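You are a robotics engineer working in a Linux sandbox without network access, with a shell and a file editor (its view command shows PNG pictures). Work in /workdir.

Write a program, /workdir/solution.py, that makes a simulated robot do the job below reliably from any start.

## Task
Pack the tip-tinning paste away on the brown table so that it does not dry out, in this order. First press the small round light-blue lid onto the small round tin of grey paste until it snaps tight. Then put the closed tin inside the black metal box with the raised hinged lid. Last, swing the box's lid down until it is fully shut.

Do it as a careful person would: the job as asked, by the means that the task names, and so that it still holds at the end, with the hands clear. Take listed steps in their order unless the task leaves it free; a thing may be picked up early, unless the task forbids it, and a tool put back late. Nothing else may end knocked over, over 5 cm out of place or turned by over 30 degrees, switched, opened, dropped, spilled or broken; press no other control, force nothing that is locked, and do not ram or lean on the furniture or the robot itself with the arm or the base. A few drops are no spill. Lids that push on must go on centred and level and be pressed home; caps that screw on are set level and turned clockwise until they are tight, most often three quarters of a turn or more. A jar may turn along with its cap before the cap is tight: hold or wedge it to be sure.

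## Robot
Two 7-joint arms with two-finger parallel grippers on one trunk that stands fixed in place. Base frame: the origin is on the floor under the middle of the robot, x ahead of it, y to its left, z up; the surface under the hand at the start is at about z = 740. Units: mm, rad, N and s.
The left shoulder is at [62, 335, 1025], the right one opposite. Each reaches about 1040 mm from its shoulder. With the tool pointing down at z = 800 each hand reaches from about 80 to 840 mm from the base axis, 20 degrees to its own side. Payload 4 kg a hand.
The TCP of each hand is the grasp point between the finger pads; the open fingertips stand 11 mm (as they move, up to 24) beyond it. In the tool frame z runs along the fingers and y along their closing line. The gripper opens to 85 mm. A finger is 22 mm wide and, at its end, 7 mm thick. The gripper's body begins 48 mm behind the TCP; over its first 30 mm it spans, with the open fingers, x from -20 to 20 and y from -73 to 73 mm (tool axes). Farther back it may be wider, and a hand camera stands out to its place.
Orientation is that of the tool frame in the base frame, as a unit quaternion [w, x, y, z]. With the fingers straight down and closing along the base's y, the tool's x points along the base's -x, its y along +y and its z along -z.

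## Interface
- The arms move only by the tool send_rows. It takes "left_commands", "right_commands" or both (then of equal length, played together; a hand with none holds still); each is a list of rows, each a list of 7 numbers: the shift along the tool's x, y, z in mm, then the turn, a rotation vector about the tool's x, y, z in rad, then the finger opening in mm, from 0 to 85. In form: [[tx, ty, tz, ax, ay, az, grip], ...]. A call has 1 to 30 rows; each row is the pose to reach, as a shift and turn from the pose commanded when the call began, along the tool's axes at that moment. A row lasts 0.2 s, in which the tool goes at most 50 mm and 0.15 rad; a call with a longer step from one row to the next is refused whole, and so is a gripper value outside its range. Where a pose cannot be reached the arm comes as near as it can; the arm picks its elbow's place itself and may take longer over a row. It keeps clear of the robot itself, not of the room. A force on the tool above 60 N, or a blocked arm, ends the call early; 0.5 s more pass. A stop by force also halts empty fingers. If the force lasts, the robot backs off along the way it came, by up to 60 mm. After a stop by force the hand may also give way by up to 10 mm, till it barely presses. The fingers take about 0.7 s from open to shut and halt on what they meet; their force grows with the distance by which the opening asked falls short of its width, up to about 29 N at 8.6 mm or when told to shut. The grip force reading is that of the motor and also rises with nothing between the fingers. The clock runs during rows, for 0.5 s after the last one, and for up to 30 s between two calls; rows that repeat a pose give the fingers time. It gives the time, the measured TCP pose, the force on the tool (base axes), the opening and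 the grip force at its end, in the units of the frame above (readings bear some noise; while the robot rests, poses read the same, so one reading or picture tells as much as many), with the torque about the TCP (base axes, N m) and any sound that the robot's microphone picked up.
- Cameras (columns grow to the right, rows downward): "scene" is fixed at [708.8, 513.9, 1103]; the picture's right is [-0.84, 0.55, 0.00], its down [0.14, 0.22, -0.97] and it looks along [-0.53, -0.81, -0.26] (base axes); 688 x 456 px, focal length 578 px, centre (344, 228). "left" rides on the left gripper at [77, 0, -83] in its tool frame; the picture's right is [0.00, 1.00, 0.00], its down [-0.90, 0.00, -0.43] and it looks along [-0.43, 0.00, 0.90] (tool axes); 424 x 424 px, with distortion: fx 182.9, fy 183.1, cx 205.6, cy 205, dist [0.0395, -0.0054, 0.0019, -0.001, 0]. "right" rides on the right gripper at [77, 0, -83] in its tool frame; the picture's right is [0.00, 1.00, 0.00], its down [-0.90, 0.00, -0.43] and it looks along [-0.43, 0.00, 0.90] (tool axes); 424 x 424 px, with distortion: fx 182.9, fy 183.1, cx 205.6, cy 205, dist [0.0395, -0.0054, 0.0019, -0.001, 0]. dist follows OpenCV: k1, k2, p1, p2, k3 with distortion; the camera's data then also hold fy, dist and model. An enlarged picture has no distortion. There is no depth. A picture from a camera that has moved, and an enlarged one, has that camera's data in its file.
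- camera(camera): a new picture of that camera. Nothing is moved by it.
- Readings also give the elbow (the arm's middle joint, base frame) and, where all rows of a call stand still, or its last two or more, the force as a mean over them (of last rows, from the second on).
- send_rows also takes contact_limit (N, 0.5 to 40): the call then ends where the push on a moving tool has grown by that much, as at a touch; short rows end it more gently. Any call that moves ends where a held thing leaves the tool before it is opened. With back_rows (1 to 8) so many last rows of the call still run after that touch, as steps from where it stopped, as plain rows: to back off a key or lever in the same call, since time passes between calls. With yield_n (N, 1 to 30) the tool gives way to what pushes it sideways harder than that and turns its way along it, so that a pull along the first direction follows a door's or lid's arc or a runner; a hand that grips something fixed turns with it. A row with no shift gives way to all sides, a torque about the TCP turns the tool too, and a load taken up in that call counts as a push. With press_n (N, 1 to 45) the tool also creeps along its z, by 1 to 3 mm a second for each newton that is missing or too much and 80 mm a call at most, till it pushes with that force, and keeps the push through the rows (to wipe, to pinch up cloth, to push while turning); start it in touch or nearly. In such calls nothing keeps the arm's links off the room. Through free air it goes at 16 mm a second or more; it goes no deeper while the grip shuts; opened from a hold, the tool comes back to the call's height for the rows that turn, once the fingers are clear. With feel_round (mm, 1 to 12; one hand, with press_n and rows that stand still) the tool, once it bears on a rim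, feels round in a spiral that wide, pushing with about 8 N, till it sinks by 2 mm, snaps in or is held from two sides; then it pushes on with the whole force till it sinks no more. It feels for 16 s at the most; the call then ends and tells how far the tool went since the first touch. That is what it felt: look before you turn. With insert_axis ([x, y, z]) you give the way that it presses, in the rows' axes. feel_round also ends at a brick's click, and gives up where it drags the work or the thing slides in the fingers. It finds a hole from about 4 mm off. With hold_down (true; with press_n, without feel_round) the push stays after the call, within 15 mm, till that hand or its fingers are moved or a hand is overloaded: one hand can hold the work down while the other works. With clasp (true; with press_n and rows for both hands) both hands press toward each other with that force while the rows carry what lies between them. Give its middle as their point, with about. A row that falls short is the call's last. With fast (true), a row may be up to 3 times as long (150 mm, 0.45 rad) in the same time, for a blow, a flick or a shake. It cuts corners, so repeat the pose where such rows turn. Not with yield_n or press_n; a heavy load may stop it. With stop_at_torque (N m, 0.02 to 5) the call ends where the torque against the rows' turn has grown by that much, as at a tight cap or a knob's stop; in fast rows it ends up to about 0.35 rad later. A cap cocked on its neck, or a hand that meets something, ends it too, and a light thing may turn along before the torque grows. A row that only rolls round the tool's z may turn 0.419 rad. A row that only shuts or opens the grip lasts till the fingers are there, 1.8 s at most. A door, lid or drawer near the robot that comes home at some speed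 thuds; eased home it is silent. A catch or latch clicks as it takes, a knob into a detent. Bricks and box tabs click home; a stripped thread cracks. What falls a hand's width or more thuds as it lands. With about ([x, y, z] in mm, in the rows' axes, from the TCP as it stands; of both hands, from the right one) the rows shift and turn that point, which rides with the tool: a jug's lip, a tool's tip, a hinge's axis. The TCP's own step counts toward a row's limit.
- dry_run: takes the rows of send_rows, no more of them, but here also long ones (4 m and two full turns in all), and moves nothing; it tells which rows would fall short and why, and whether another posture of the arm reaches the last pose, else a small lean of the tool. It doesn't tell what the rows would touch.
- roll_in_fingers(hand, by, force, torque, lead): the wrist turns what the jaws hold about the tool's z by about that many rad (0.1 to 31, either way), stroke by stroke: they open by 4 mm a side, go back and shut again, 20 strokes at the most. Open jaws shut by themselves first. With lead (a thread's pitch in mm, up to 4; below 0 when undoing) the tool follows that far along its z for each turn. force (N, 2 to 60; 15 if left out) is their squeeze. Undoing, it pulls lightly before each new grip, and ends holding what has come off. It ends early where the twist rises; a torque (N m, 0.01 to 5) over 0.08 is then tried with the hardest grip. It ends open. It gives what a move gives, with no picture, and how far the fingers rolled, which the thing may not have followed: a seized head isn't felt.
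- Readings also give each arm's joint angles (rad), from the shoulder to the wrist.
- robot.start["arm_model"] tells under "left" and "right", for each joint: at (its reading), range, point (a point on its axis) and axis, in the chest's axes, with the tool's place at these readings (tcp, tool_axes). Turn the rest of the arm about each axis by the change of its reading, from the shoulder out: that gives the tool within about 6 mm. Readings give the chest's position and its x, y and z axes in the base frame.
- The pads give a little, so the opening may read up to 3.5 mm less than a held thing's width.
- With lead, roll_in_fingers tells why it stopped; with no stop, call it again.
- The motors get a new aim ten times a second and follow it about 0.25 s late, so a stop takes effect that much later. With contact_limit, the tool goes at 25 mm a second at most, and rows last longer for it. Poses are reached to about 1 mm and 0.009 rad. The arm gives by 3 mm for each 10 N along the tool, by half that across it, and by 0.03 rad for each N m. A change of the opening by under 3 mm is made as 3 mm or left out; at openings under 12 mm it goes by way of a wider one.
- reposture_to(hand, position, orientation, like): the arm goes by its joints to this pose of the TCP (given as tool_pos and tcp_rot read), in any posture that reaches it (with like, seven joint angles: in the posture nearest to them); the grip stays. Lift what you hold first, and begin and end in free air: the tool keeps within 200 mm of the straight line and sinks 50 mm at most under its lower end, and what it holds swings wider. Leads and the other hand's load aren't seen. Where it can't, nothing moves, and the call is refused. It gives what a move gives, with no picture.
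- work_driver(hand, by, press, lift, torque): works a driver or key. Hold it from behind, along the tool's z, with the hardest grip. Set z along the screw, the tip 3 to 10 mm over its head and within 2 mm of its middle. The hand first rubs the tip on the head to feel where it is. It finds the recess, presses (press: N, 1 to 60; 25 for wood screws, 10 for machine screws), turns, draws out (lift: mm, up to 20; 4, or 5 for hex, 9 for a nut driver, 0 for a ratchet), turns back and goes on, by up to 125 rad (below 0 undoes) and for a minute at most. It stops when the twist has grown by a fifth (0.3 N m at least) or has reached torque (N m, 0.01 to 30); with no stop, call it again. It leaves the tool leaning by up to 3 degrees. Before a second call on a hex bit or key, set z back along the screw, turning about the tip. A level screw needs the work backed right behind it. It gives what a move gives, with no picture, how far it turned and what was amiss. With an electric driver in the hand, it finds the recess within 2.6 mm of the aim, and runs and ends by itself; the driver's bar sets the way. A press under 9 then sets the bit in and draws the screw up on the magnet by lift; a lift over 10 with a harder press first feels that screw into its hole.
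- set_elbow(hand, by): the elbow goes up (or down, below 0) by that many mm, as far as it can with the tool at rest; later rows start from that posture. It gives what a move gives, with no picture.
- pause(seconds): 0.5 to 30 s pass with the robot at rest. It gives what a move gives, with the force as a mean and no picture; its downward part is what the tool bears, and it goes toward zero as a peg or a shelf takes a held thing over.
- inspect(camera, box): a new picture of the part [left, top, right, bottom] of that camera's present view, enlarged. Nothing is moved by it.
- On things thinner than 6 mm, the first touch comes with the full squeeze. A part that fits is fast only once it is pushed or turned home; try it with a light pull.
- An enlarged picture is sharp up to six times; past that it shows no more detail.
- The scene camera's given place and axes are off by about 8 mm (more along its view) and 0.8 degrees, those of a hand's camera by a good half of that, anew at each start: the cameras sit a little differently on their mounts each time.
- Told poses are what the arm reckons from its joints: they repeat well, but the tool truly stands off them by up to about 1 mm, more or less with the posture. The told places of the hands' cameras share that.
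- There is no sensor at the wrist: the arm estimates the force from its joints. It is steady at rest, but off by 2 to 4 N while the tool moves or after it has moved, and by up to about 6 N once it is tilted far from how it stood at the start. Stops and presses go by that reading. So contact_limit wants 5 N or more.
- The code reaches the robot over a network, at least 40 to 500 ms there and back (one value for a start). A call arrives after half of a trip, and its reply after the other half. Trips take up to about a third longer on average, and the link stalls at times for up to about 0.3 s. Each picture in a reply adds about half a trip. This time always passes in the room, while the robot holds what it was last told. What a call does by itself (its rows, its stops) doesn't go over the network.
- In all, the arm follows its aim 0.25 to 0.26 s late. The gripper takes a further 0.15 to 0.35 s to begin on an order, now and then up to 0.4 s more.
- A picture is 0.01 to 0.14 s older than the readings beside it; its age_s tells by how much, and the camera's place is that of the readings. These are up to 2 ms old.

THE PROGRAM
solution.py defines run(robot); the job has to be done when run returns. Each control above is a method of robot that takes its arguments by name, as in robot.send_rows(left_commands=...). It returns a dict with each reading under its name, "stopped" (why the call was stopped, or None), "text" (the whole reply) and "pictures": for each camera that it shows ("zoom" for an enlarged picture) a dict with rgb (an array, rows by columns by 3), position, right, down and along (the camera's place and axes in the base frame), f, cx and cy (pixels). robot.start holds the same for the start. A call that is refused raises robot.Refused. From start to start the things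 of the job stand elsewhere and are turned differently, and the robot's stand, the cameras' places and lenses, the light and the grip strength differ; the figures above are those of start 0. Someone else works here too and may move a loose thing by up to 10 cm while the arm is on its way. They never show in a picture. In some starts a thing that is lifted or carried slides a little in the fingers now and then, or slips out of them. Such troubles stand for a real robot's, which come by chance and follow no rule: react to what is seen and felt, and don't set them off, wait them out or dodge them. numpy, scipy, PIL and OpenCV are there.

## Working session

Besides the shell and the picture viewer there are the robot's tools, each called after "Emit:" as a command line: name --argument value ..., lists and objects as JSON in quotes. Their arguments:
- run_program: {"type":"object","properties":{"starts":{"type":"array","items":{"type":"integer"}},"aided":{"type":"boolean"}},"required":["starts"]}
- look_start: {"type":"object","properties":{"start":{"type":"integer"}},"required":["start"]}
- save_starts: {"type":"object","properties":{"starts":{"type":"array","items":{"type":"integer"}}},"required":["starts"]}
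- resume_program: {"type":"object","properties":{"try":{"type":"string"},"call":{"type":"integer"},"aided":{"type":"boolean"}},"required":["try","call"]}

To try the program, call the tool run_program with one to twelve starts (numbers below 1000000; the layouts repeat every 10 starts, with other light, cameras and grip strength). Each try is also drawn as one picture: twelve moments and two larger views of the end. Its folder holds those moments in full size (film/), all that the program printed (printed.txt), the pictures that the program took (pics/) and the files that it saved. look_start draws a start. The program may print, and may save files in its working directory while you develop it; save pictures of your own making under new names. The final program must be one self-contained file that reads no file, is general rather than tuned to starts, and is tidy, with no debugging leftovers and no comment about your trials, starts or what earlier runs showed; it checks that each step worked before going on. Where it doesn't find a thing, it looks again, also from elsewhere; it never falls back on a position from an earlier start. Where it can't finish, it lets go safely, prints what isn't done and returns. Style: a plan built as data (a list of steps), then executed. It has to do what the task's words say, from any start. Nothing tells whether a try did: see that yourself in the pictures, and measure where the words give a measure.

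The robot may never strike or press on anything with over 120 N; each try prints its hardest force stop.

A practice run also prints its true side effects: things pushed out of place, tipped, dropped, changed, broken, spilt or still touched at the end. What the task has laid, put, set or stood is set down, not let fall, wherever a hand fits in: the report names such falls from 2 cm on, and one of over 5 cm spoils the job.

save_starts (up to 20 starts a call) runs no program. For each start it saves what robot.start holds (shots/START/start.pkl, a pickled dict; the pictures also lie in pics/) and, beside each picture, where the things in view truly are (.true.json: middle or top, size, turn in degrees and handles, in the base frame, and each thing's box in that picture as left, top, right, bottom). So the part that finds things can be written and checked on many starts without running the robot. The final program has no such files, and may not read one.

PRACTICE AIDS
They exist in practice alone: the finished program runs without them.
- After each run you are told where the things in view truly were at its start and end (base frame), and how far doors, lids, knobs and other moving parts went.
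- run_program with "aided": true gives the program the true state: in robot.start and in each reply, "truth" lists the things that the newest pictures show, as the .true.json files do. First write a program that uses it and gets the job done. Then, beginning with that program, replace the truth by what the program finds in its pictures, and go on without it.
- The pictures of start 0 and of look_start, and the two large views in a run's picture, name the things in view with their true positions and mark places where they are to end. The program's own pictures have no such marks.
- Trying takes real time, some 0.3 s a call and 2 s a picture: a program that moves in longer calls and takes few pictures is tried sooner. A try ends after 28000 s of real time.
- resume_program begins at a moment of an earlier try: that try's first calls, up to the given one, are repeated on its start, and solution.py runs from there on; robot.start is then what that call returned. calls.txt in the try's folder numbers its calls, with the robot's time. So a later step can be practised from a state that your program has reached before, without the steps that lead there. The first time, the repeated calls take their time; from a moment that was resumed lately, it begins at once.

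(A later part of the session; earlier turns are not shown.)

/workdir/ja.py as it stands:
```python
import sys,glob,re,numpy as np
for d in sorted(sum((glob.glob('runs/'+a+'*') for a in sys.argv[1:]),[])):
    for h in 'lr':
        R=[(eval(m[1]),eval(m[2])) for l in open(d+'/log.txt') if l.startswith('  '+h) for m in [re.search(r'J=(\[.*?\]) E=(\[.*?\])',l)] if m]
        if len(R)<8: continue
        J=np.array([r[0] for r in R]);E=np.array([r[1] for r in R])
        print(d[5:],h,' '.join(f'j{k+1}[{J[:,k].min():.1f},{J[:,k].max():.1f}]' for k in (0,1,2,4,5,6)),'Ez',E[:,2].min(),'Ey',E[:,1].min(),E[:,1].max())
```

Emit:
run_program --starts '[130,131,132,133,134,135,136,137,138,139,123]'

```text
start 130: the program ran to its end; ended at 192 s after 130 calls; force stops 0; side effects: none; picture: runs/018_start130/film.png
truly, at the start (base frame, mm): tip tinner tin middle [404.0, 49.0, 745.0], turned -148.0 degrees; stencil tin middle [481.0, -155.0, 761.0], turned -68.0 degrees; stencil tin lid middle [537.0, -132.0, 831.0], turned to 100.0 degrees (shut 0.0, open 110.0); tip tinner lid middle [480.0, 50.0, 743.0], turned -90.0 degrees; phone mainboard middle [635.0, -416.0, 746.0], turned -89.0 degrees; board tray middle [665.0, -415.0, 747.0], turned -88.0 degrees; phone mainboard middle [700.0, -414.0, 746.0], turned -86.0 degrees; microfibre cloth middle [703.0, -202.0, 743.0], its own corners [[605.0, -109.0, 743.0], [609.0, -295.0, 743.0], [795.0, -292.0, 743.0], [791.0, -107.0, 743.0]], 100% lying open; cotton swab middle [688.0, 179.0, 742.0], turned -138.0 degrees
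truly, at the end (base frame, mm): stencil tin middle [481.0, -155.0, 761.0], turned -68.0 degrees; stencil tin lid middle [481.0, -155.0, 783.0], turned to -0.0 degrees (shut 0.0, open 110.0); tip tinner lid middle [484.0, -158.0, 754.0], turned -135.0 degrees; microfibre cloth middle [703.0, -202.0, 743.0], its own corners [[605.0, -109.0, 743.0], [609.0, -295.0, 743.0], [795.0, -292.0, 743.0], [791.0, -107.0, 743.0]], 100% lying open; flat precision screwdriver middle [756.0, -56.0, 746.0], turned 14.0 degrees; phone mainboard middle [635.0, -416.0, 746.0], turned -89.0 degrees; board tray middle [665.0, -415.0, 747.0], turned -88.0 degrees; cross precision screwdriver middle [771.0, -10.0, 746.0], turned -6.0 degrees; phone mainboard middle [700.0, -414.0, 746.0], turned -86.0 degrees; cotton swab middle [726.0, 118.0, 742.0], turned -96.0 degrees
truly, parts that move: stencil tin lid turns from 0 (shut) to 110 (open) degrees: 100 at the start, 0 to 100 on the way, -0 at the end
done: the lid pressed onto the tin
done: the closed tin put into the box
done: the box shut

start 131: the program ran to its end; ended at 269 s after 208 calls; force stops 0; side effects: none; picture: runs/018_start131/film.png
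truly, at the start (base frame, mm): tip tinner tin middle [413.0, -179.0, 745.0], turned 61.0 degrees; stencil tin middle [460.0, -21.0, 761.0], turned -132.0 degrees; stencil tin lid middle [505.0, -61.0, 831.0], turned to 100.0 degrees (shut 0.0, open 110.0); tip tinner lid middle [480.0, 100.0, 743.0], turned -90.0 degrees; cotton swab middle [688.0, 229.0, 742.0], turned -138.0 degrees; cotton swab middle [726.0, 168.0, 742.0], turned -96.0 degrees; cotton swab middle [762.0, 200.0, 742.0], turned -66.0 degrees; higher capacity phone battery middle [638.0, 470.0, 742.0], turned -121.0 degrees; cross precision screwdriver middle [771.0, 40.0, 746.0], turned -6.0 degrees; mobile phone middle [760.0, 370.0, 746.0], turned -78.0 degrees; flat precision screwdriver middle [756.0, -6.0, 746.0], turned 14.0 degrees; toothbrush middle [830.0, 200.0, 748.0], turned -82.0 degrees
truly, at the end (base frame, mm): stencil tin middle [455.0, -73.0, 761.0], turned -120.0 degrees; stencil tin lid middle [455.0, -73.0, 783.0], turned to -0.0 degrees (shut 0.0, open 110.0); tip tinner lid middle [458.0, -72.0, 754.0], turned -57.0 degrees; microfibre cloth middle [703.0, -152.0, 743.0], its own corners [[605.0, -59.0, 743.0], [609.0, -245.0, 743.0], [795.0, -242.0, 743.0], [791.0, -57.0, 743.0]], 100% lying open; flat precision screwdriver middle [756.0, -6.0, 746.0], turned 14.0 degrees; cross precision screwdriver middle [771.0, 40.0, 746.0], turned -6.0 degrees; cotton swab middle [726.0, 168.0, 742.0], turned -96.0 degrees; phone mainboard middle [635.0, -366.0, 746.0], turned -89.0 degrees; board tray middle [665.0, -365.0, 747.0], turned -88.0 degrees; cotton swab middle [688.0, 229.0, 742.0], turned -138.0 degrees
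truly, parts that move: stencil tin lid turns from 0 (shut) to 110 (open) degrees: 100 at the start, -0 to 100.1 on the way, -0 at the end
setback: the right arm stopped in row 9 (right hand): the held thing left the tool; the commanded pose is now the
setback: the right arm stopped in row 8 (right hand): the held thing left the tool; the commanded pose is now the
done: the lid pressed onto the tin
done: the closed tin put into the box
done: the box shut

start 132: the program ran to its end; ended at 220 s after 133 calls; force stops 0; side effects: none; picture: runs/018_start132/film.png
truly, at the start (base frame, mm): tip tinner tin middle [341.0, 73.0, 745.0], turned -79.0 degrees; stencil tin middle [373.0, -258.0, 761.0], turned 138.0 degrees; stencil tin lid middle [332.0, -303.0, 831.0], turned to 100.0 degrees (shut 0.0, open 110.0); tip tinner lid middle [480.0, 100.0, 743.0], turned -90.0 degrees; phone mainboard middle [635.0, -366.0, 746.0], turned -89.0 degrees; board tray middle [665.0, -365.0, 747.0], turned -88.0 degrees; phone mainboard middle [700.0, -364.0, 746.0], turned -86.0 degrees; cleaner lid middle [759.0, -640.0, 856.0], turned to -0.0 degrees (shut 0.0, open 105.0); ultrasonic cleaner middle [760.0, -640.0, 796.0], turned -90.0 degrees
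truly, at the end (base frame, mm): stencil tin middle [373.0, -258.0, 761.0], turned 138.0 degrees; stencil tin lid middle [373.0, -258.0, 783.0], turned to -0.0 degrees (shut 0.0, open 110.0); tip tinner lid middle [384.0, -244.0, 754.0], turned -103.0 degrees; phone mainboard middle [635.0, -366.0, 746.0], turned -89.0 degrees; board tray middle [665.0, -365.0, 747.0], turned -88.0 degrees; microfibre cloth middle [703.0, -152.0, 743.0], its own corners [[605.0, -59.0, 743.0], [609.0, -245.0, 743.0], [795.0, -242.0, 743.0], [791.0, -57.0, 743.0]], 100% lying open; phone mainboard middle [700.0, -364.0, 746.0], turned -86.0 degrees
truly, parts that move: stencil tin lid turns from 0 (shut) to 110 (open) degrees: 100 at the start, -0 to 100 on the way, -0 at the end; cleaner lid turns from 0 (shut) to 105 (open) degrees: -0 at the start, -0 to -0 on the way, -0 at the end
done: the lid pressed onto the tin
done: the closed tin put into the box
done: the box shut

start 133: the program ran to its end; ended at 178 s after 138 calls; force stops 0; side effects: none; picture: runs/018_start133/film.png
truly, at the start (base frame, mm): tip tinner tin middle [413.0, 98.0, 745.0], turned -115.0 degrees; stencil tin middle [513.0, 25.0, 761.0], turned -172.0 degrees; stencil tin lid middle [521.0, -35.0, 831.0], turned to 100.0 degrees (shut 0.0, open 110.0); phone mainboard middle [635.0, -316.0, 746.0], turned -89.0 degrees; board tray middle [665.0, -315.0, 747.0], turned -88.0 degrees; tip tinner lid middle [480.0, 150.0, 743.0], turned -90.0 degrees; microfibre cloth middle [703.0, -102.0, 743.0], its own corners [[605.0, -9.0, 743.0], [609.0, -195.0, 743.0], [795.0, -192.0, 743.0], [791.0, -7.0, 743.0]], 100% lying open; phone mainboard middle [700.0, -314.0, 746.0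], turned -86.0 degrees; flat precision screwdriver middle [756.0, 44.0, 746.0], turned 14.0 degrees
truly, at the end (base frame, mm): stencil tin middle [513.0, 25.0, 761.0], turned -172.0 degrees; stencil tin lid middle [513.0, 25.0, 783.0], turned to -0.0 degrees (shut 0.0, open 110.0); tip tinner lid middle [515.0, 25.0, 754.0], turned 69.0 degrees; flat precision screwdriver middle [756.0, 44.0, 746.0], turned 14.0 degrees; cross precision screwdriver middle [771.0, 90.0, 746.0], turned -6.0 degrees; microfibre cloth middle [703.0, -102.0, 743.0], its own corners [[605.0, -9.0, 743.0], [609.0, -195.0, 743.0], [795.0, -192.0, 743.0], [791.0, -7.0, 743.0]], 100% lying open; toothbrush middle [830.0, 250.0, 748.0], turned -82.0 degrees; phone mainboard middle [635.0, -316.0, 746.0], turned -89.0 degrees; board tray middle [665.0, -315.0, 747.0], turned -88.0 degrees; steel parts dish middle [915.0, 45.0, 749.0], turned -90.0 degrees
truly, parts that move: stencil tin lid turns from 0 (shut) to 110 (open) degrees: 100 at the start, -0 to 100 on the way, -0 at the end
done: the lid pressed onto the tin
done: the closed tin put into the box
done: the box shut

start 134: the program ran to its end; ended at 153 s after 134 calls; force stops 0; side effects: none; picture: runs/018_start134/film.png
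truly, at the start (base frame, mm): tip tinner tin middle [527.0, 0.0, 745.0], turned -115.0 degrees; stencil tin middle [512.0, -300.0, 761.0], turned -138.0 degrees; stencil tin lid middle [553.0, -345.0, 831.0], turned to 100.0 degrees (shut 0.0, open 110.0); phone mainboard middle [685.0, -316.0, 746.0], turned -89.0 degrees; board tray middle [715.0, -315.0, 747.0], turned -88.0 degrees; tip tinner lid middle [530.0, 150.0, 743.0], turned -90.0 degrees; phone mainboard middle [750.0, -314.0, 746.0], turned -86.0 degrees; cleaner lid middle [809.0, -590.0, 856.0], turned to -0.0 degrees (shut 0.0, open 105.0); cleaner start button middle [743.0, -651.0, 780.0], slid to -0.0 (shut 0.0, open 2.0); flat precision screwdriver middle [806.0, 44.0, 746.0], turned 14.0 degrees; ultrasonic cleaner middle [810.0, -590.0, 796.0], turned -90.0 degrees; cross precision screwdriver middle [821.0, 90.0, 746.0], turned -6.0 degrees
truly, at the end (base frame, mm): stencil tin middle [512.0, -300.0, 761.0], turned -138.0 degrees; stencil tin lid middle [512.0, -300.0, 783.0], turned to -0.0 degrees (shut 0.0, open 110.0); tip tinner lid middle [514.0, -304.0, 754.0], turned -90.0 degrees; phone mainboard middle [685.0, -316.0, 746.0], turned -89.0 degrees; board tray middle [715.0, -315.0, 747.0], turned -88.0 degrees; phone mainboard middle [750.0, -314.0, 746.0], turned -86.0 degrees; microfibre cloth middle [753.0, -102.0, 743.0], its own corners [[655.0, -9.0, 743.0], [659.0, -195.0, 743.0], [845.0, -192.0, 743.0], [841.0, -6.0, 743.0]], 100% lying open
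truly, parts that move: stencil tin lid turns from 0 (shut) to 110 (open) degrees: 100 at the start, -0 to 100 on the way, -0 at the end; cleaner lid turns from 0 (shut) to 105 (open) degrees: -0 at the start, -0 to -0 on the way, -0 at the end; cleaner start button slides from 0 (shut) to 2 (open) mm: -0 at the start, -0 to -0 on the way, -0 at the end
done: the lid pressed onto the tin
done: the closed tin put into the box
done: the box shut

start 135: the program ran to its end; ended at 166 s after 125 calls; force stops 0; side effects: none; picture: runs/018_start135/film.png
truly, at the start (base frame, mm): tip tinner tin middle [483.0, -93.0, 745.0], turned 175.0 degrees; stencil tin middle [393.0, -284.0, 761.0], turned 154.0 degrees; stencil tin lid middle [366.0, -338.0, 831.0], turned to 100.0 degrees (shut 0.0, open 110.0); tip tinner lid middle [480.0, 50.0, 743.0], turned -90.0 degrees
truly, at the end (base frame, mm): stencil tin middle [393.0, -284.0, 761.0], turned 154.0 degrees; stencil tin lid middle [393.0, -284.0, 783.0], turned to -0.0 degrees (shut 0.0, open 110.0); tip tinner lid middle [388.0, -289.0, 754.0], turned -90.0 degrees; phone mainboard middle [635.0, -416.0, 746.0], turned -89.0 degrees; board tray middle [665.0, -415.0, 747.0], turned -88.0 degrees; microfibre cloth middle [703.0, -202.0, 743.0], its own corners [[605.0, -109.0, 743.0], [609.0, -295.0, 743.0], [795.0, -292.0, 743.0], [791.0, -107.0, 743.0]], 100% lying open; phone mainboard middle [700.0, -414.0, 746.0], turned -86.0 degrees; flat precision screwdriver middle [756.0, -56.0, 746.0], turned 14.0 degrees
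truly, parts that move: stencil tin lid turns from 0 (shut) to 110 (open) degrees: 100 at the start, -0 to 100 on the way, -0 at the end
done: the lid pressed onto the tin
done: the closed tin put into the box
done: the box shut

start 136: the program ran to its end; ended at 183 s after 131 calls; force stops 0; side effects: none; picture: runs/018_start136/film.png
truly, at the start (base frame, mm): tip tinner tin middle [335.0, -66.0, 745.0], turned -53.0 degrees; stencil tin middle [379.0, -241.0, 761.0], turned -125.0 degrees; stencil tin lid middle [428.0, -276.0, 831.0], turned to 100.0 degrees (shut 0.0, open 110.0); tip tinner lid middle [480.0, 50.0, 743.0], turned -90.0 degrees; phone mainboard middle [635.0, -416.0, 746.0], turned -89.0 degrees; board tray middle [665.0, -415.0, 747.0], turned -88.0 degrees
truly, at the end (base frame, mm): stencil tin middle [379.0, -241.0, 761.0], turned -125.0 degrees; stencil tin lid middle [379.0, -241.0, 783.0], turned to -0.0 degrees (shut 0.0, open 110.0); tip tinner lid middle [382.0, -246.0, 754.0], turned -91.0 degrees; phone mainboard middle [635.0, -416.0, 746.0], turned -89.0 degrees; microfibre cloth middle [703.0, -202.0, 743.0], its own corners [[605.0, -109.0, 743.0], [609.0, -295.0, 743.0], [795.0, -292.0, 743.0], [791.0, -107.0, 743.0]], 100% lying open; board tray middle [665.0, -415.0, 747.0], turned -88.0 degrees; phone mainboard middle [700.0, -414.0, 746.0], turned -86.0 degrees
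truly, parts that move: stencil tin lid turns from 0 (shut) to 110 (open) degrees: 100 at the start, -0 to 100 on the way, -0 at the end
done: the lid pressed onto the tin
done: the closed tin put into the box
done: the box shut

start 137: the program ran to its end; ended at 166 s after 139 calls; force stops 0; side effects: none; picture: runs/018_start137/film.png
truly, at the start (base frame, mm): tip tinner tin middle [437.0, -51.0, 745.0], turned 144.0 degrees; stencil tin middle [517.0, -276.0, 761.0], turned 177.0 degrees; stencil tin lid middle [514.0, -336.0, 831.0], turned to 100.0 degrees (shut 0.0, open 110.0); tip tinner lid middle [530.0, 100.0, 743.0], turned -90.0 degrees; flat precision screwdriver middle [806.0, -6.0, 746.0], turned 14.0 degrees; cross precision screwdriver middle [821.0, 40.0, 746.0], turned -6.0 degrees; cotton swab middle [776.0, 168.0, 742.0], turned -96.0 degrees; cotton swab middle [738.0, 229.0, 742.0], turned -138.0 degrees
truly, at the end (base frame, mm): stencil tin middle [517.0, -276.0, 761.0], turned 177.0 degrees; stencil tin lid middle [517.0, -276.0, 783.0], turned to -0.0 degrees (shut 0.0, open 110.0); tip tinner lid middle [519.0, -282.0, 754.0], turned -87.0 degrees; phone mainboard middle [685.0, -366.0, 746.0], turned -89.0 degrees; board tray middle [715.0, -365.0, 747.0], turned -88.0 degrees; microfibre cloth middle [753.0, -152.0, 743.0], its own corners [[655.0, -59.0, 743.0], [659.0, -245.0, 743.0], [845.0, -242.0, 743.0], [841.0, -57.0, 743.0]], 100% lying open; phone mainboard middle [750.0, -364.0, 746.0], turned -86.0 degrees; flat precision screwdriver middle [806.0, -6.0, 746.0], turned 14.0 degrees; cross precision screwdriver middle [821.0, 40.0, 746.0], turned -6.0 degrees
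truly, parts that move: stencil tin lid turns from 0 (shut) to 110 (open) degrees: 100 at the start, -0 to 100 on the way, -0 at the end; cleaner lid turns from 0 (shut) to 105 (open) degrees: -0 at the start, -0 to -0 on the way, -0 at the end; cleaner start button slides from 0 (shut) to 2 (open) mm: -0 at the start, -0 to -0 on the way, -0 at the end
done: the lid pressed onto the tin
done: the closed tin put into the box
done: the box shut

start 138: the program ran to its end; ended at 180 s after 154 calls; force stops 0; side effects: none; picture: runs/018_start138/film.png
truly, at the start (base frame, mm): tip tinner tin middle [442.0, 232.0, 745.0], turned 106.0 degrees; stencil tin middle [637.0, 62.0, 761.0], turned 132.0 degrees; stencil tin lid middle [592.0, 22.0, 831.0], turned to 100.0 degrees (shut 0.0, open 110.0); tip tinner lid middle [530.0, 100.0, 743.0], turned -90.0 degrees; cotton swab middle [738.0, 229.0, 742.0], turned -138.0 degrees
truly, at the end (base frame, mm): stencil tin middle [637.0, 62.0, 761.0], turned 132.0 degrees; stencil tin lid middle [638.0, 62.0, 783.0], turned to -0.0 degrees (shut 0.0, open 110.0); tip tinner lid middle [643.0, 62.0, 754.0], turned -70.0 degrees; cross precision screwdriver middle [821.0, 40.0, 746.0], turned -6.0 degrees; cotton swab middle [776.0, 168.0, 742.0], turned -96.0 degrees; flat precision screwdriver middle [806.0, -6.0, 746.0], turned 14.0 degrees; cotton swab middle [738.0, 229.0, 742.0], turned -138.0 degrees; cotton swab middle [812.0, 200.0, 742.0], turned -66.0 degrees; toothbrush middle [880.0, 200.0, 748.0], turned -82.0 degrees; microfibre cloth middle [753.0, -152.0, 743.0], its own corners [[655.0, -59.0, 743.0], [659.0, -245.0, 743.0], [845.0, -242.0, 743.0], [841.0, -57.0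, 743.0]], 100% lying open; mobile phone middle [810.0, 370.0, 746.0], turned -78.0 degrees; higher capacity phone battery middle [688.0, 470.0, 742.0], turned -121.0 degrees
truly, parts that move: stencil tin lid turns from 0 (shut) to 110 (open) degrees: 100 at the start, -0 to 100 on the way, -0 at the end
done: the lid pressed onto the tin
done: the closed tin put into the box
done: the box shut

start 139: the program ran to its end; ended at 152 s after 128 calls; force stops 0; side effects: none; picture: runs/018_start139/film.png
truly, at the start (base frame, mm): tip tinner tin middle [302.0, -200.0, 745.0], turned 169.0 degrees; stencil tin middle [420.0, -299.0, 761.0], turned -120.0 degrees; stencil tin lid middle [472.0, -330.0, 831.0], turned to 100.0 degrees (shut 0.0, open 110.0); flat precision screwdriver middle [706.0, -56.0, 746.0], turned 14.0 degrees; tip tinner lid middle [430.0, 50.0, 743.0], turned -90.0 degrees; cross precision screwdriver middle [721.0, -10.0, 746.0], turned -6.0 degrees; microfibre cloth middle [653.0, -202.0, 743.0], its own corners [[555.0, -109.0, 743.0], [559.0, -295.0, 743.0], [745.0, -292.0, 743.0], [741.0, -107.0, 743.0]], 100% lying open; cotton swab middle [676.0, 118.0, 742.0], turned -96.0 degrees; cotton swab middle [638.0, 179.0, 742.0], turned -138.0 degrees; cotton swab middle [712.0, 150.0, 742.0], turned -66.0 degrees
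truly, at the end (base frame, mm): stencil tin middle [420.0, -299.0, 761.0], turned -120.0 degrees; stencil tin lid middle [420.0, -299.0, 783.0], turned to -0.0 degrees (shut 0.0, open 110.0); tip tinner lid middle [424.0, -302.0, 754.0], turned -90.0 degrees; phone mainboard middle [585.0, -416.0, 746.0], turned -89.0 degrees; board tray middle [615.0, -415.0, 747.0], turned -88.0 degrees; microfibre cloth middle [653.0, -202.0, 743.0], its own corners [[555.0, -109.0, 743.0], [559.0, -295.0, 743.0], [745.0, -292.0, 743.0], [741.0, -107.0, 743.0]], 100% lying open; phone mainboard middle [650.0, -414.0, 746.0], turned -86.0 degrees; flat precision screwdriver middle [706.0, -56.0, 746.0], turned 14.0 degrees
truly, parts that move: stencil tin lid turns from 0 (shut) to 110 (open) degrees: 100 at the start, -0 to 100 on the way, -0 at the end
done: the lid pressed onto the tin
done: the closed tin put into the box
done: the box shut

start 123: the program ran to its end; ended at 398 s after 329 calls; force stops 0; side effects: none; picture: runs/018_start123/film.png
truly, at the start (base frame, mm): tip tinner tin middle [413.0, 98.0, 745.0], turned -115.0 degrees; stencil tin middle [513.0, 25.0, 761.0], turned -172.0 degrees; stencil tin lid middle [521.0, -35.0, 831.0], turned to 100.0 degrees (shut 0.0, open 110.0); tip tinner lid middle [480.0, 150.0, 743.0], turned -90.0 degrees; cotton swab middle [688.0, 279.0, 742.0], turned -138.0 degrees; cotton swab middle [726.0, 218.0, 742.0], turned -96.0 degrees; higher capacity phone battery middle [638.0, 520.0, 742.0], turned -121.0 degrees; cotton swab middle [762.0, 250.0, 742.0], turned -66.0 degrees
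truly, at the end (base frame, mm): stencil tin middle [513.0, 25.0, 761.0], turned -172.0 degrees; stencil tin lid middle [513.0, 26.0, 783.0], turned to -0.0 degrees (shut 0.0, open 110.0); tip tinner lid middle [513.0, 20.0, 754.0], turned -21.0 degrees; flat precision screwdriver middle [756.0, 44.0, 746.0], turned 14.0 degrees; cross precision screwdriver middle [771.0, 90.0, 746.0], turned -6.0 degrees; microfibre cloth middle [703.0, -102.0, 743.0], its own corners [[605.0, -9.0, 743.0], [609.0, -195.0, 743.0], [795.0, -192.0, 743.0], [791.0, -7.0, 743.0]], 100% lying open; cotton swab middle [726.0, 218.0, 742.0], turned -96.0 degrees; cotton swab middle [688.0, 279.0, 742.0], turned -138.0 degrees; cotton swab middle [762.0, 250.0, 742.0], turned -66.0 degrees; toothbrush middle [830.0, 250.0, 748.0], turned -82.0 degrees; phone mainboard middle [635.0, -316.0, 746.0], turned -89.0 degrees; board tray middle [665.0, -315.0, 747.0], turned -88.0 degrees; steel parts dish middle [915.0, 45.0, 749.0], turned -90.0 degrees
truly, parts that move: stencil tin lid turns from 0 (shut) to 110 (open) degrees: 100 at the start, 0 to 100 on the way, -0 at the end
setback: the left hand doesn't reach [514.  25. 813.]
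setback: the left hand doesn't reach [513.  25. 813.]
setback: the left hand doesn't reach [513.  25. 813.]
done: the lid pressed onto the tin
done: the closed tin put into the box
done: the box shut
```

```bash
cd /workdir && python3 ja.py 018; wc -l src/*.py; cat src/g_arm.py
```

```text
018_start123 l j1[1.8,3.1] j2[-1.5,-0.5] j3[1.1,2.2] j5[0.4,1.5] j6[0.8,1.7] j7[-2.7,1.2] Ez 1069 Ey 339 525
018_start123 r j1[-0.2,0.6] j2[-0.1,1.1] j3[-1.0,0.1] j5[0.0,0.8] j6[1.0,1.5] j7[-1.7,1.3] Ez 1223 Ey -333 -170
018_start130 l j1[0.6,0.9] j2[-0.1,0.8] j3[-0.0,0.5] j5[-0.3,0.1] j6[0.6,1.5] j7[-2.1,2.1] Ez 1314 Ey 154 370
018_start130 r j1[0.3,1.0] j2[-0.1,0.8] j3[-0.1,0.8] j5[-0.5,0.1] j6[0.6,1.5] j7[-2.2,-0.1] Ez 1307 Ey -365 -75
018_start131 r j1[-0.2,0.7] j2[0.3,1.1] j3[-0.9,-0.1] j5[0.1,0.7] j6[0.4,1.4] j7[-1.3,1.8] Ez 1221 Ey -375 -140
018_start132 l j1[0.5,0.8] j2[-0.1,0.8] j3[0.0,0.5] j5[-0.3,0.1] j6[0.4,1.5] j7[-2.1,2.1] Ez 1325 Ey 165 363
018_start132 r j1[-0.1,0.9] j2[-0.1,0.8] j3[-0.6,0.6] j5[0.0,0.3] j6[0.3,1.5] j7[-1.6,0.9] Ez 1319 Ey -348 -96
018_start133 l j1[0.1,1.1] j2[0.4,0.9] j3[-0.4,0.8] j5[-0.6,0.3] j6[0.5,1.4] j7[-1.9,1.8] Ez 1275 Ey 47 307
018_start134 l j1[0.2,0.7] j2[-0.1,0.9] j3[-0.2,0.5] j5[-0.2,0.2] j6[0.7,1.5] j7[-2.1,2.1] Ez 1278 Ey 161 365
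018_start134 r j1[-0.2,0.8] j2[-0.1,0.9] j3[-0.3,0.6] j5[-0.2,0.2] j6[0.6,1.5] j7[-1.6,2.1] Ez 1278 Ey -396 -142
018_start135 r j1[-0.9,0.7] j2[0.1,0.9] j3[-0.9,-0.1] j5[0.1,0.7] j6[0.4,1.3] j7[-2.2,1.0] Ez 1278 Ey -432 -130
018_start136 l j1[0.7,1.3] j2[-0.2,0.8] j3[0.2,0.8] j5[-0.4,0.1] j6[0.7,1.5] j7[-2.2,2.3] Ez 1313 Ey 78 397
018_start136 r j1[0.5,1.5] j2[-0.2,0.7] j3[0.3,1.4] j5[-0.9,0.1] j6[0.4,1.5] j7[-1.8,2.1] Ez 1353 Ey -384 -111
018_start137 l j1[0.3,0.7] j2[-0.1,0.9] j3[-0.3,0.4] j5[-0.1,0.2] j6[0.8,1.5] j7[-2.1,2.0] Ez 1300 Ey 138 362
018_start137 r j1[0.3,1.8] j2[-0.0,0.8] j3[0.5,2.1] j5[-0.8,0.0] j6[0.7,1.6] j7[-1.1,1.9] Ez 1304 Ey -339 -44
018_start138 l j1[-0.4,0.6] j2[0.4,1.1] j3[-1.1,-0.0] j5[0.0,2.1] j6[0.5,1.4] j7[-1.3,2.3] Ez 1229 Ey 171 423
018_start139 r j1[-0.9,0.4] j2[0.2,1.2] j3[-1.8,-0.4] j5[0.2,1.4] j6[0.3,1.5] j7[-2.8,1.1] Ez 1197 Ey -615 -193
   97 src/a_head.py
  184 src/b_geom.py
   54 src/c_view.py
  124 src/d_ring.py
  147 src/dev_collect.py
   21 src/e_spots.py
  152 src/f_box.py
  169 src/g_arm.py
  416 src/h_job.py
  216 src/i_steps.py
   42 src/z_log.py
 1622 total


# ---------------------------------------------------------------- cameras and arms

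class Camera:
    def __init__(self, robot, name, doubt):
        self.robot, self.name, self.doubt = robot, name, doubt
        self.mount_error = np.zeros(6)

    def view(self):
        return View(self.robot.camera(camera=self.name)["pictures"][self.name], self.mount_error)


class HandCamera(Camera):
    def __init__(self, robot, hand, readings):
        super().__init__(robot, hand, HAND_DOUBT)
        self.readings, self.checked = readings, False
        self.first_picture = robot.start["pictures"][hand]
        self.first_frame = tool_frame(robot.start, hand)

    def present_view(self):
        """The camera at its present place, without a new picture."""
        (origin, old_axes), (position, axes) = self.first_frame, tool_frame(self.readings, self.name)
        turn = axes @ old_axes.T
        picture = {**self.first_picture, **{key: turn @ self.first_picture[key] for key in ("right", "down", "along")}}
        picture["position"] = position + turn @ (self.first_picture["position"] - origin)
        return View(picture, self.mount_error)

    def zoom(self, point, radius):
        view = self.present_view()
        pixels = view.project(point + radius * circle(12))
        half = np.clip(np.ptp(pixels, axis=0).max() / 2, 30, view.size.min() / 2)
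        middle = np.clip((pixels.min(axis=0) + pixels.max(axis=0)) / 2, half, view.size - half)
        box = [int(value) for value in (*(middle - half), *(middle + half))]
        return View(self.robot.inspect(camera=self.name, box=box)["pictures"]["zoom"], self.mount_error)

    def sight(self, name, guess, reach=12.0):
        """Measure the lid or the tin near the guess; None if it isn't there."""
        reach, rise = (reach, 12.0) if self.checked else (24.0, 28.0)
        return SIGHT[name](self.zoom(guess, LID_RADIUS + reach + 3), guess, reach, rise)

    def check_mount(self, sightings, top_height):
        """Work out the mount error from sightings of one resting thing, taken at different yaws."""
        in_camera = [(s.top - s.view.position) @ s.view.axes.T for s in sightings]

        def misses(values):
            corrected = Rotation.from_rotvec(values[3:6]).apply(in_camera) + values[:3]
            tops = [s.view.told_position + point @ s.view.told_axes for s, point in zip(sightings, corrected)]
            return np.array(tops) - (*values[6:], top_height)

        def residuals(values):
            return np.append(misses(values) / (0.3, 0.3, 1.0), values[:6] / HAND_DOUBT)

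        values = least_squares(residuals, np.append(np.zeros(6), sightings[-1].top[:2]), x_scale="jac").x
        if np.abs(misses(values)[:, :2]).max() > 1.0 or np.abs(values[:6] / HAND_DOUBT).max() > 4.5:
            raise Trouble("the views from different sides don't agree")
        self.mount_error, self.doubt, self.checked = values[:6], CHECKED_HAND_DOUBT, True
        return np.append(values[6:], top_height)


class Arm:
    def __init__(self, robot, hand, readings):
        self.robot, self.hand, self.readings = robot, hand, readings
        self.camera = HandCamera(robot, hand, readings)
        self.opening = float(np.clip(self.read("gripper_width"), SHUT, WIDE_OPEN))
        self.lean, self.sounds = 0.0, ""
        self.aim, self.arrivals = tool_frame(readings, hand), 1

    def read(self, key):
        return self.readings[f"{self.hand}_{key}"]

    @property
    def pose(self):
        """The measured pose; the wrist joint tells how far the yaw has wound up."""
        position, axes = tool_frame(self.readings, self.hand)
        wrist = self.read("joint angles")[6] * (-1 if self.hand == "left" else 1)
        pose = np.append(position, np.arctan2(axes[1, 0], axes[0, 0]))
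        pose[3] += 2 * np.pi * np.round((wrist - wrist_angle(self.hand, pose)) / (2 * np.pi))
        return pose

    @property
    def holding(self):
        width = self.read("gripper_width")
        return self.opening == GRIP and abs(width - 2 * LID_RADIUS) < 6 and self.read("grasp_force") > 4

    def send(self, steps, **options):
        """Play shifts and turns at the present opening; gives the reason for an early stop, or None."""
        rows = [[*map(float, step), self.opening] for step in steps]
        reply = self.robot.send_rows(**{f"{self.hand}_commands": rows}, **options)
        self.readings.update(reply)
        self.sounds += f" {reply.get('heard') or ''}"
        return reply["stopped"]

    def follow(self, poses, **options):
        """Rows count from the commanded pose, which is best known as a mean over the last arrivals."""
        origin, axes = self.aim
        turns = Rotation.from_matrix([axes.T @ tool_axes(pose[3], self.lean) for pose in poses]).as_rotvec()
        stopped = self.send(np.column_stack([(poses[:, :3] - origin) @ axes, turns]), **options)
        position, axes = tool_frame(self.readings, self.hand)
        goal, goal_axes = poses[-1, :3], tool_axes(poses[-1, 3], self.lean)
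        self.arrivals = 1 if stopped or np.linalg.norm(position - goal) > 2 else min(self.arrivals + 1, 6)
        turn = Rotation.from_matrix(goal_axes.T @ axes).as_rotvec() / self.arrivals
        self.aim = goal + (position - goal) / self.arrivals, goal_axes @ Rotation.from_rotvec(turn).as_matrix()
        return stopped

    def move(self, waypoints, step, **options):
        poses = along(self.pose, waypoints, step)
        for first in range(0, len(poses), 20):
            stopped = self.follow(poses[first:first + 20], **options)
            if stopped:
                return stopped
        return None

    def go(self, *waypoints, step=40.0, **options):
        """Move through the waypoints and make sure that the hand got there."""
        for rest in (waypoints, waypoints[-1:]):
            stopped = self.move(rest, step, **options)
            if stopped:
                raise Trouble(f"the {self.hand} arm {stopped[:90]}")
            miss = self.pose - waypoints[-1]
            if np.linalg.norm(miss[:3]) < 2.5 and abs(miss[3]) < 0.04:
                return
        raise Trouble(f"the {self.hand} hand doesn't reach {np.round(waypoints[-1][:3])}")

    def creep(self, *waypoints):
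        """A slow move that ends in Trouble if the hand meets anything."""
        self.go(*waypoints, step=10.0, contact_limit=10)

    def above(self, z):
        pose = self.pose
        return pose_at(pose, z, pose[3])

    def rise(self, z):
        if self.pose[2] < z - 2.5:
            self.go(self.above(z))

    def fly(self, goal, safe_height):
        """Travel above everything on the table, unwinding the wrist first if it is near its limit."""
        self.rise(safe_height)
        pose = self.pose
        wrist = wrist_angle(self.hand, pose)
        if abs(wrist) > 2.4:
            pose[3] += np.clip(wrist, -1.9, 1.9) - wrist
        self.go(pose, goal)

    def touch(self, pose, step=2.0):
        """Go down toward the pose till something is felt; whether it was."""
        return bool(self.move([pose], step, contact_limit=6))

    def set_opening(self, opening):
        if abs(opening - self.opening) > 1:
            self.opening = opening
            self.send([np.zeros(6)])

    def set_lean(self, lean):
        pose = self.pose
        while self.lean != lean:
            self.lean = float(np.clip(lean, self.lean - 0.12, self.lean + 0.12))
            self.follow(pose[None])

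    def press_until(self, sound, forces):
        """Press down harder and harder till the sound is heard, and ease off; whether it was heard."""
        start, still = self.pose[2], [np.zeros(6)] * 6
        for force in forces:
            if sound in self.sounds or self.send(still, press_n=force) or self.pose[2] < start - 5:
                break
        self.send(still, press_n=4)
        self.aim, self.arrivals = tool_frame(self.readings, self.hand), 1
        return sound in self.sounds
```

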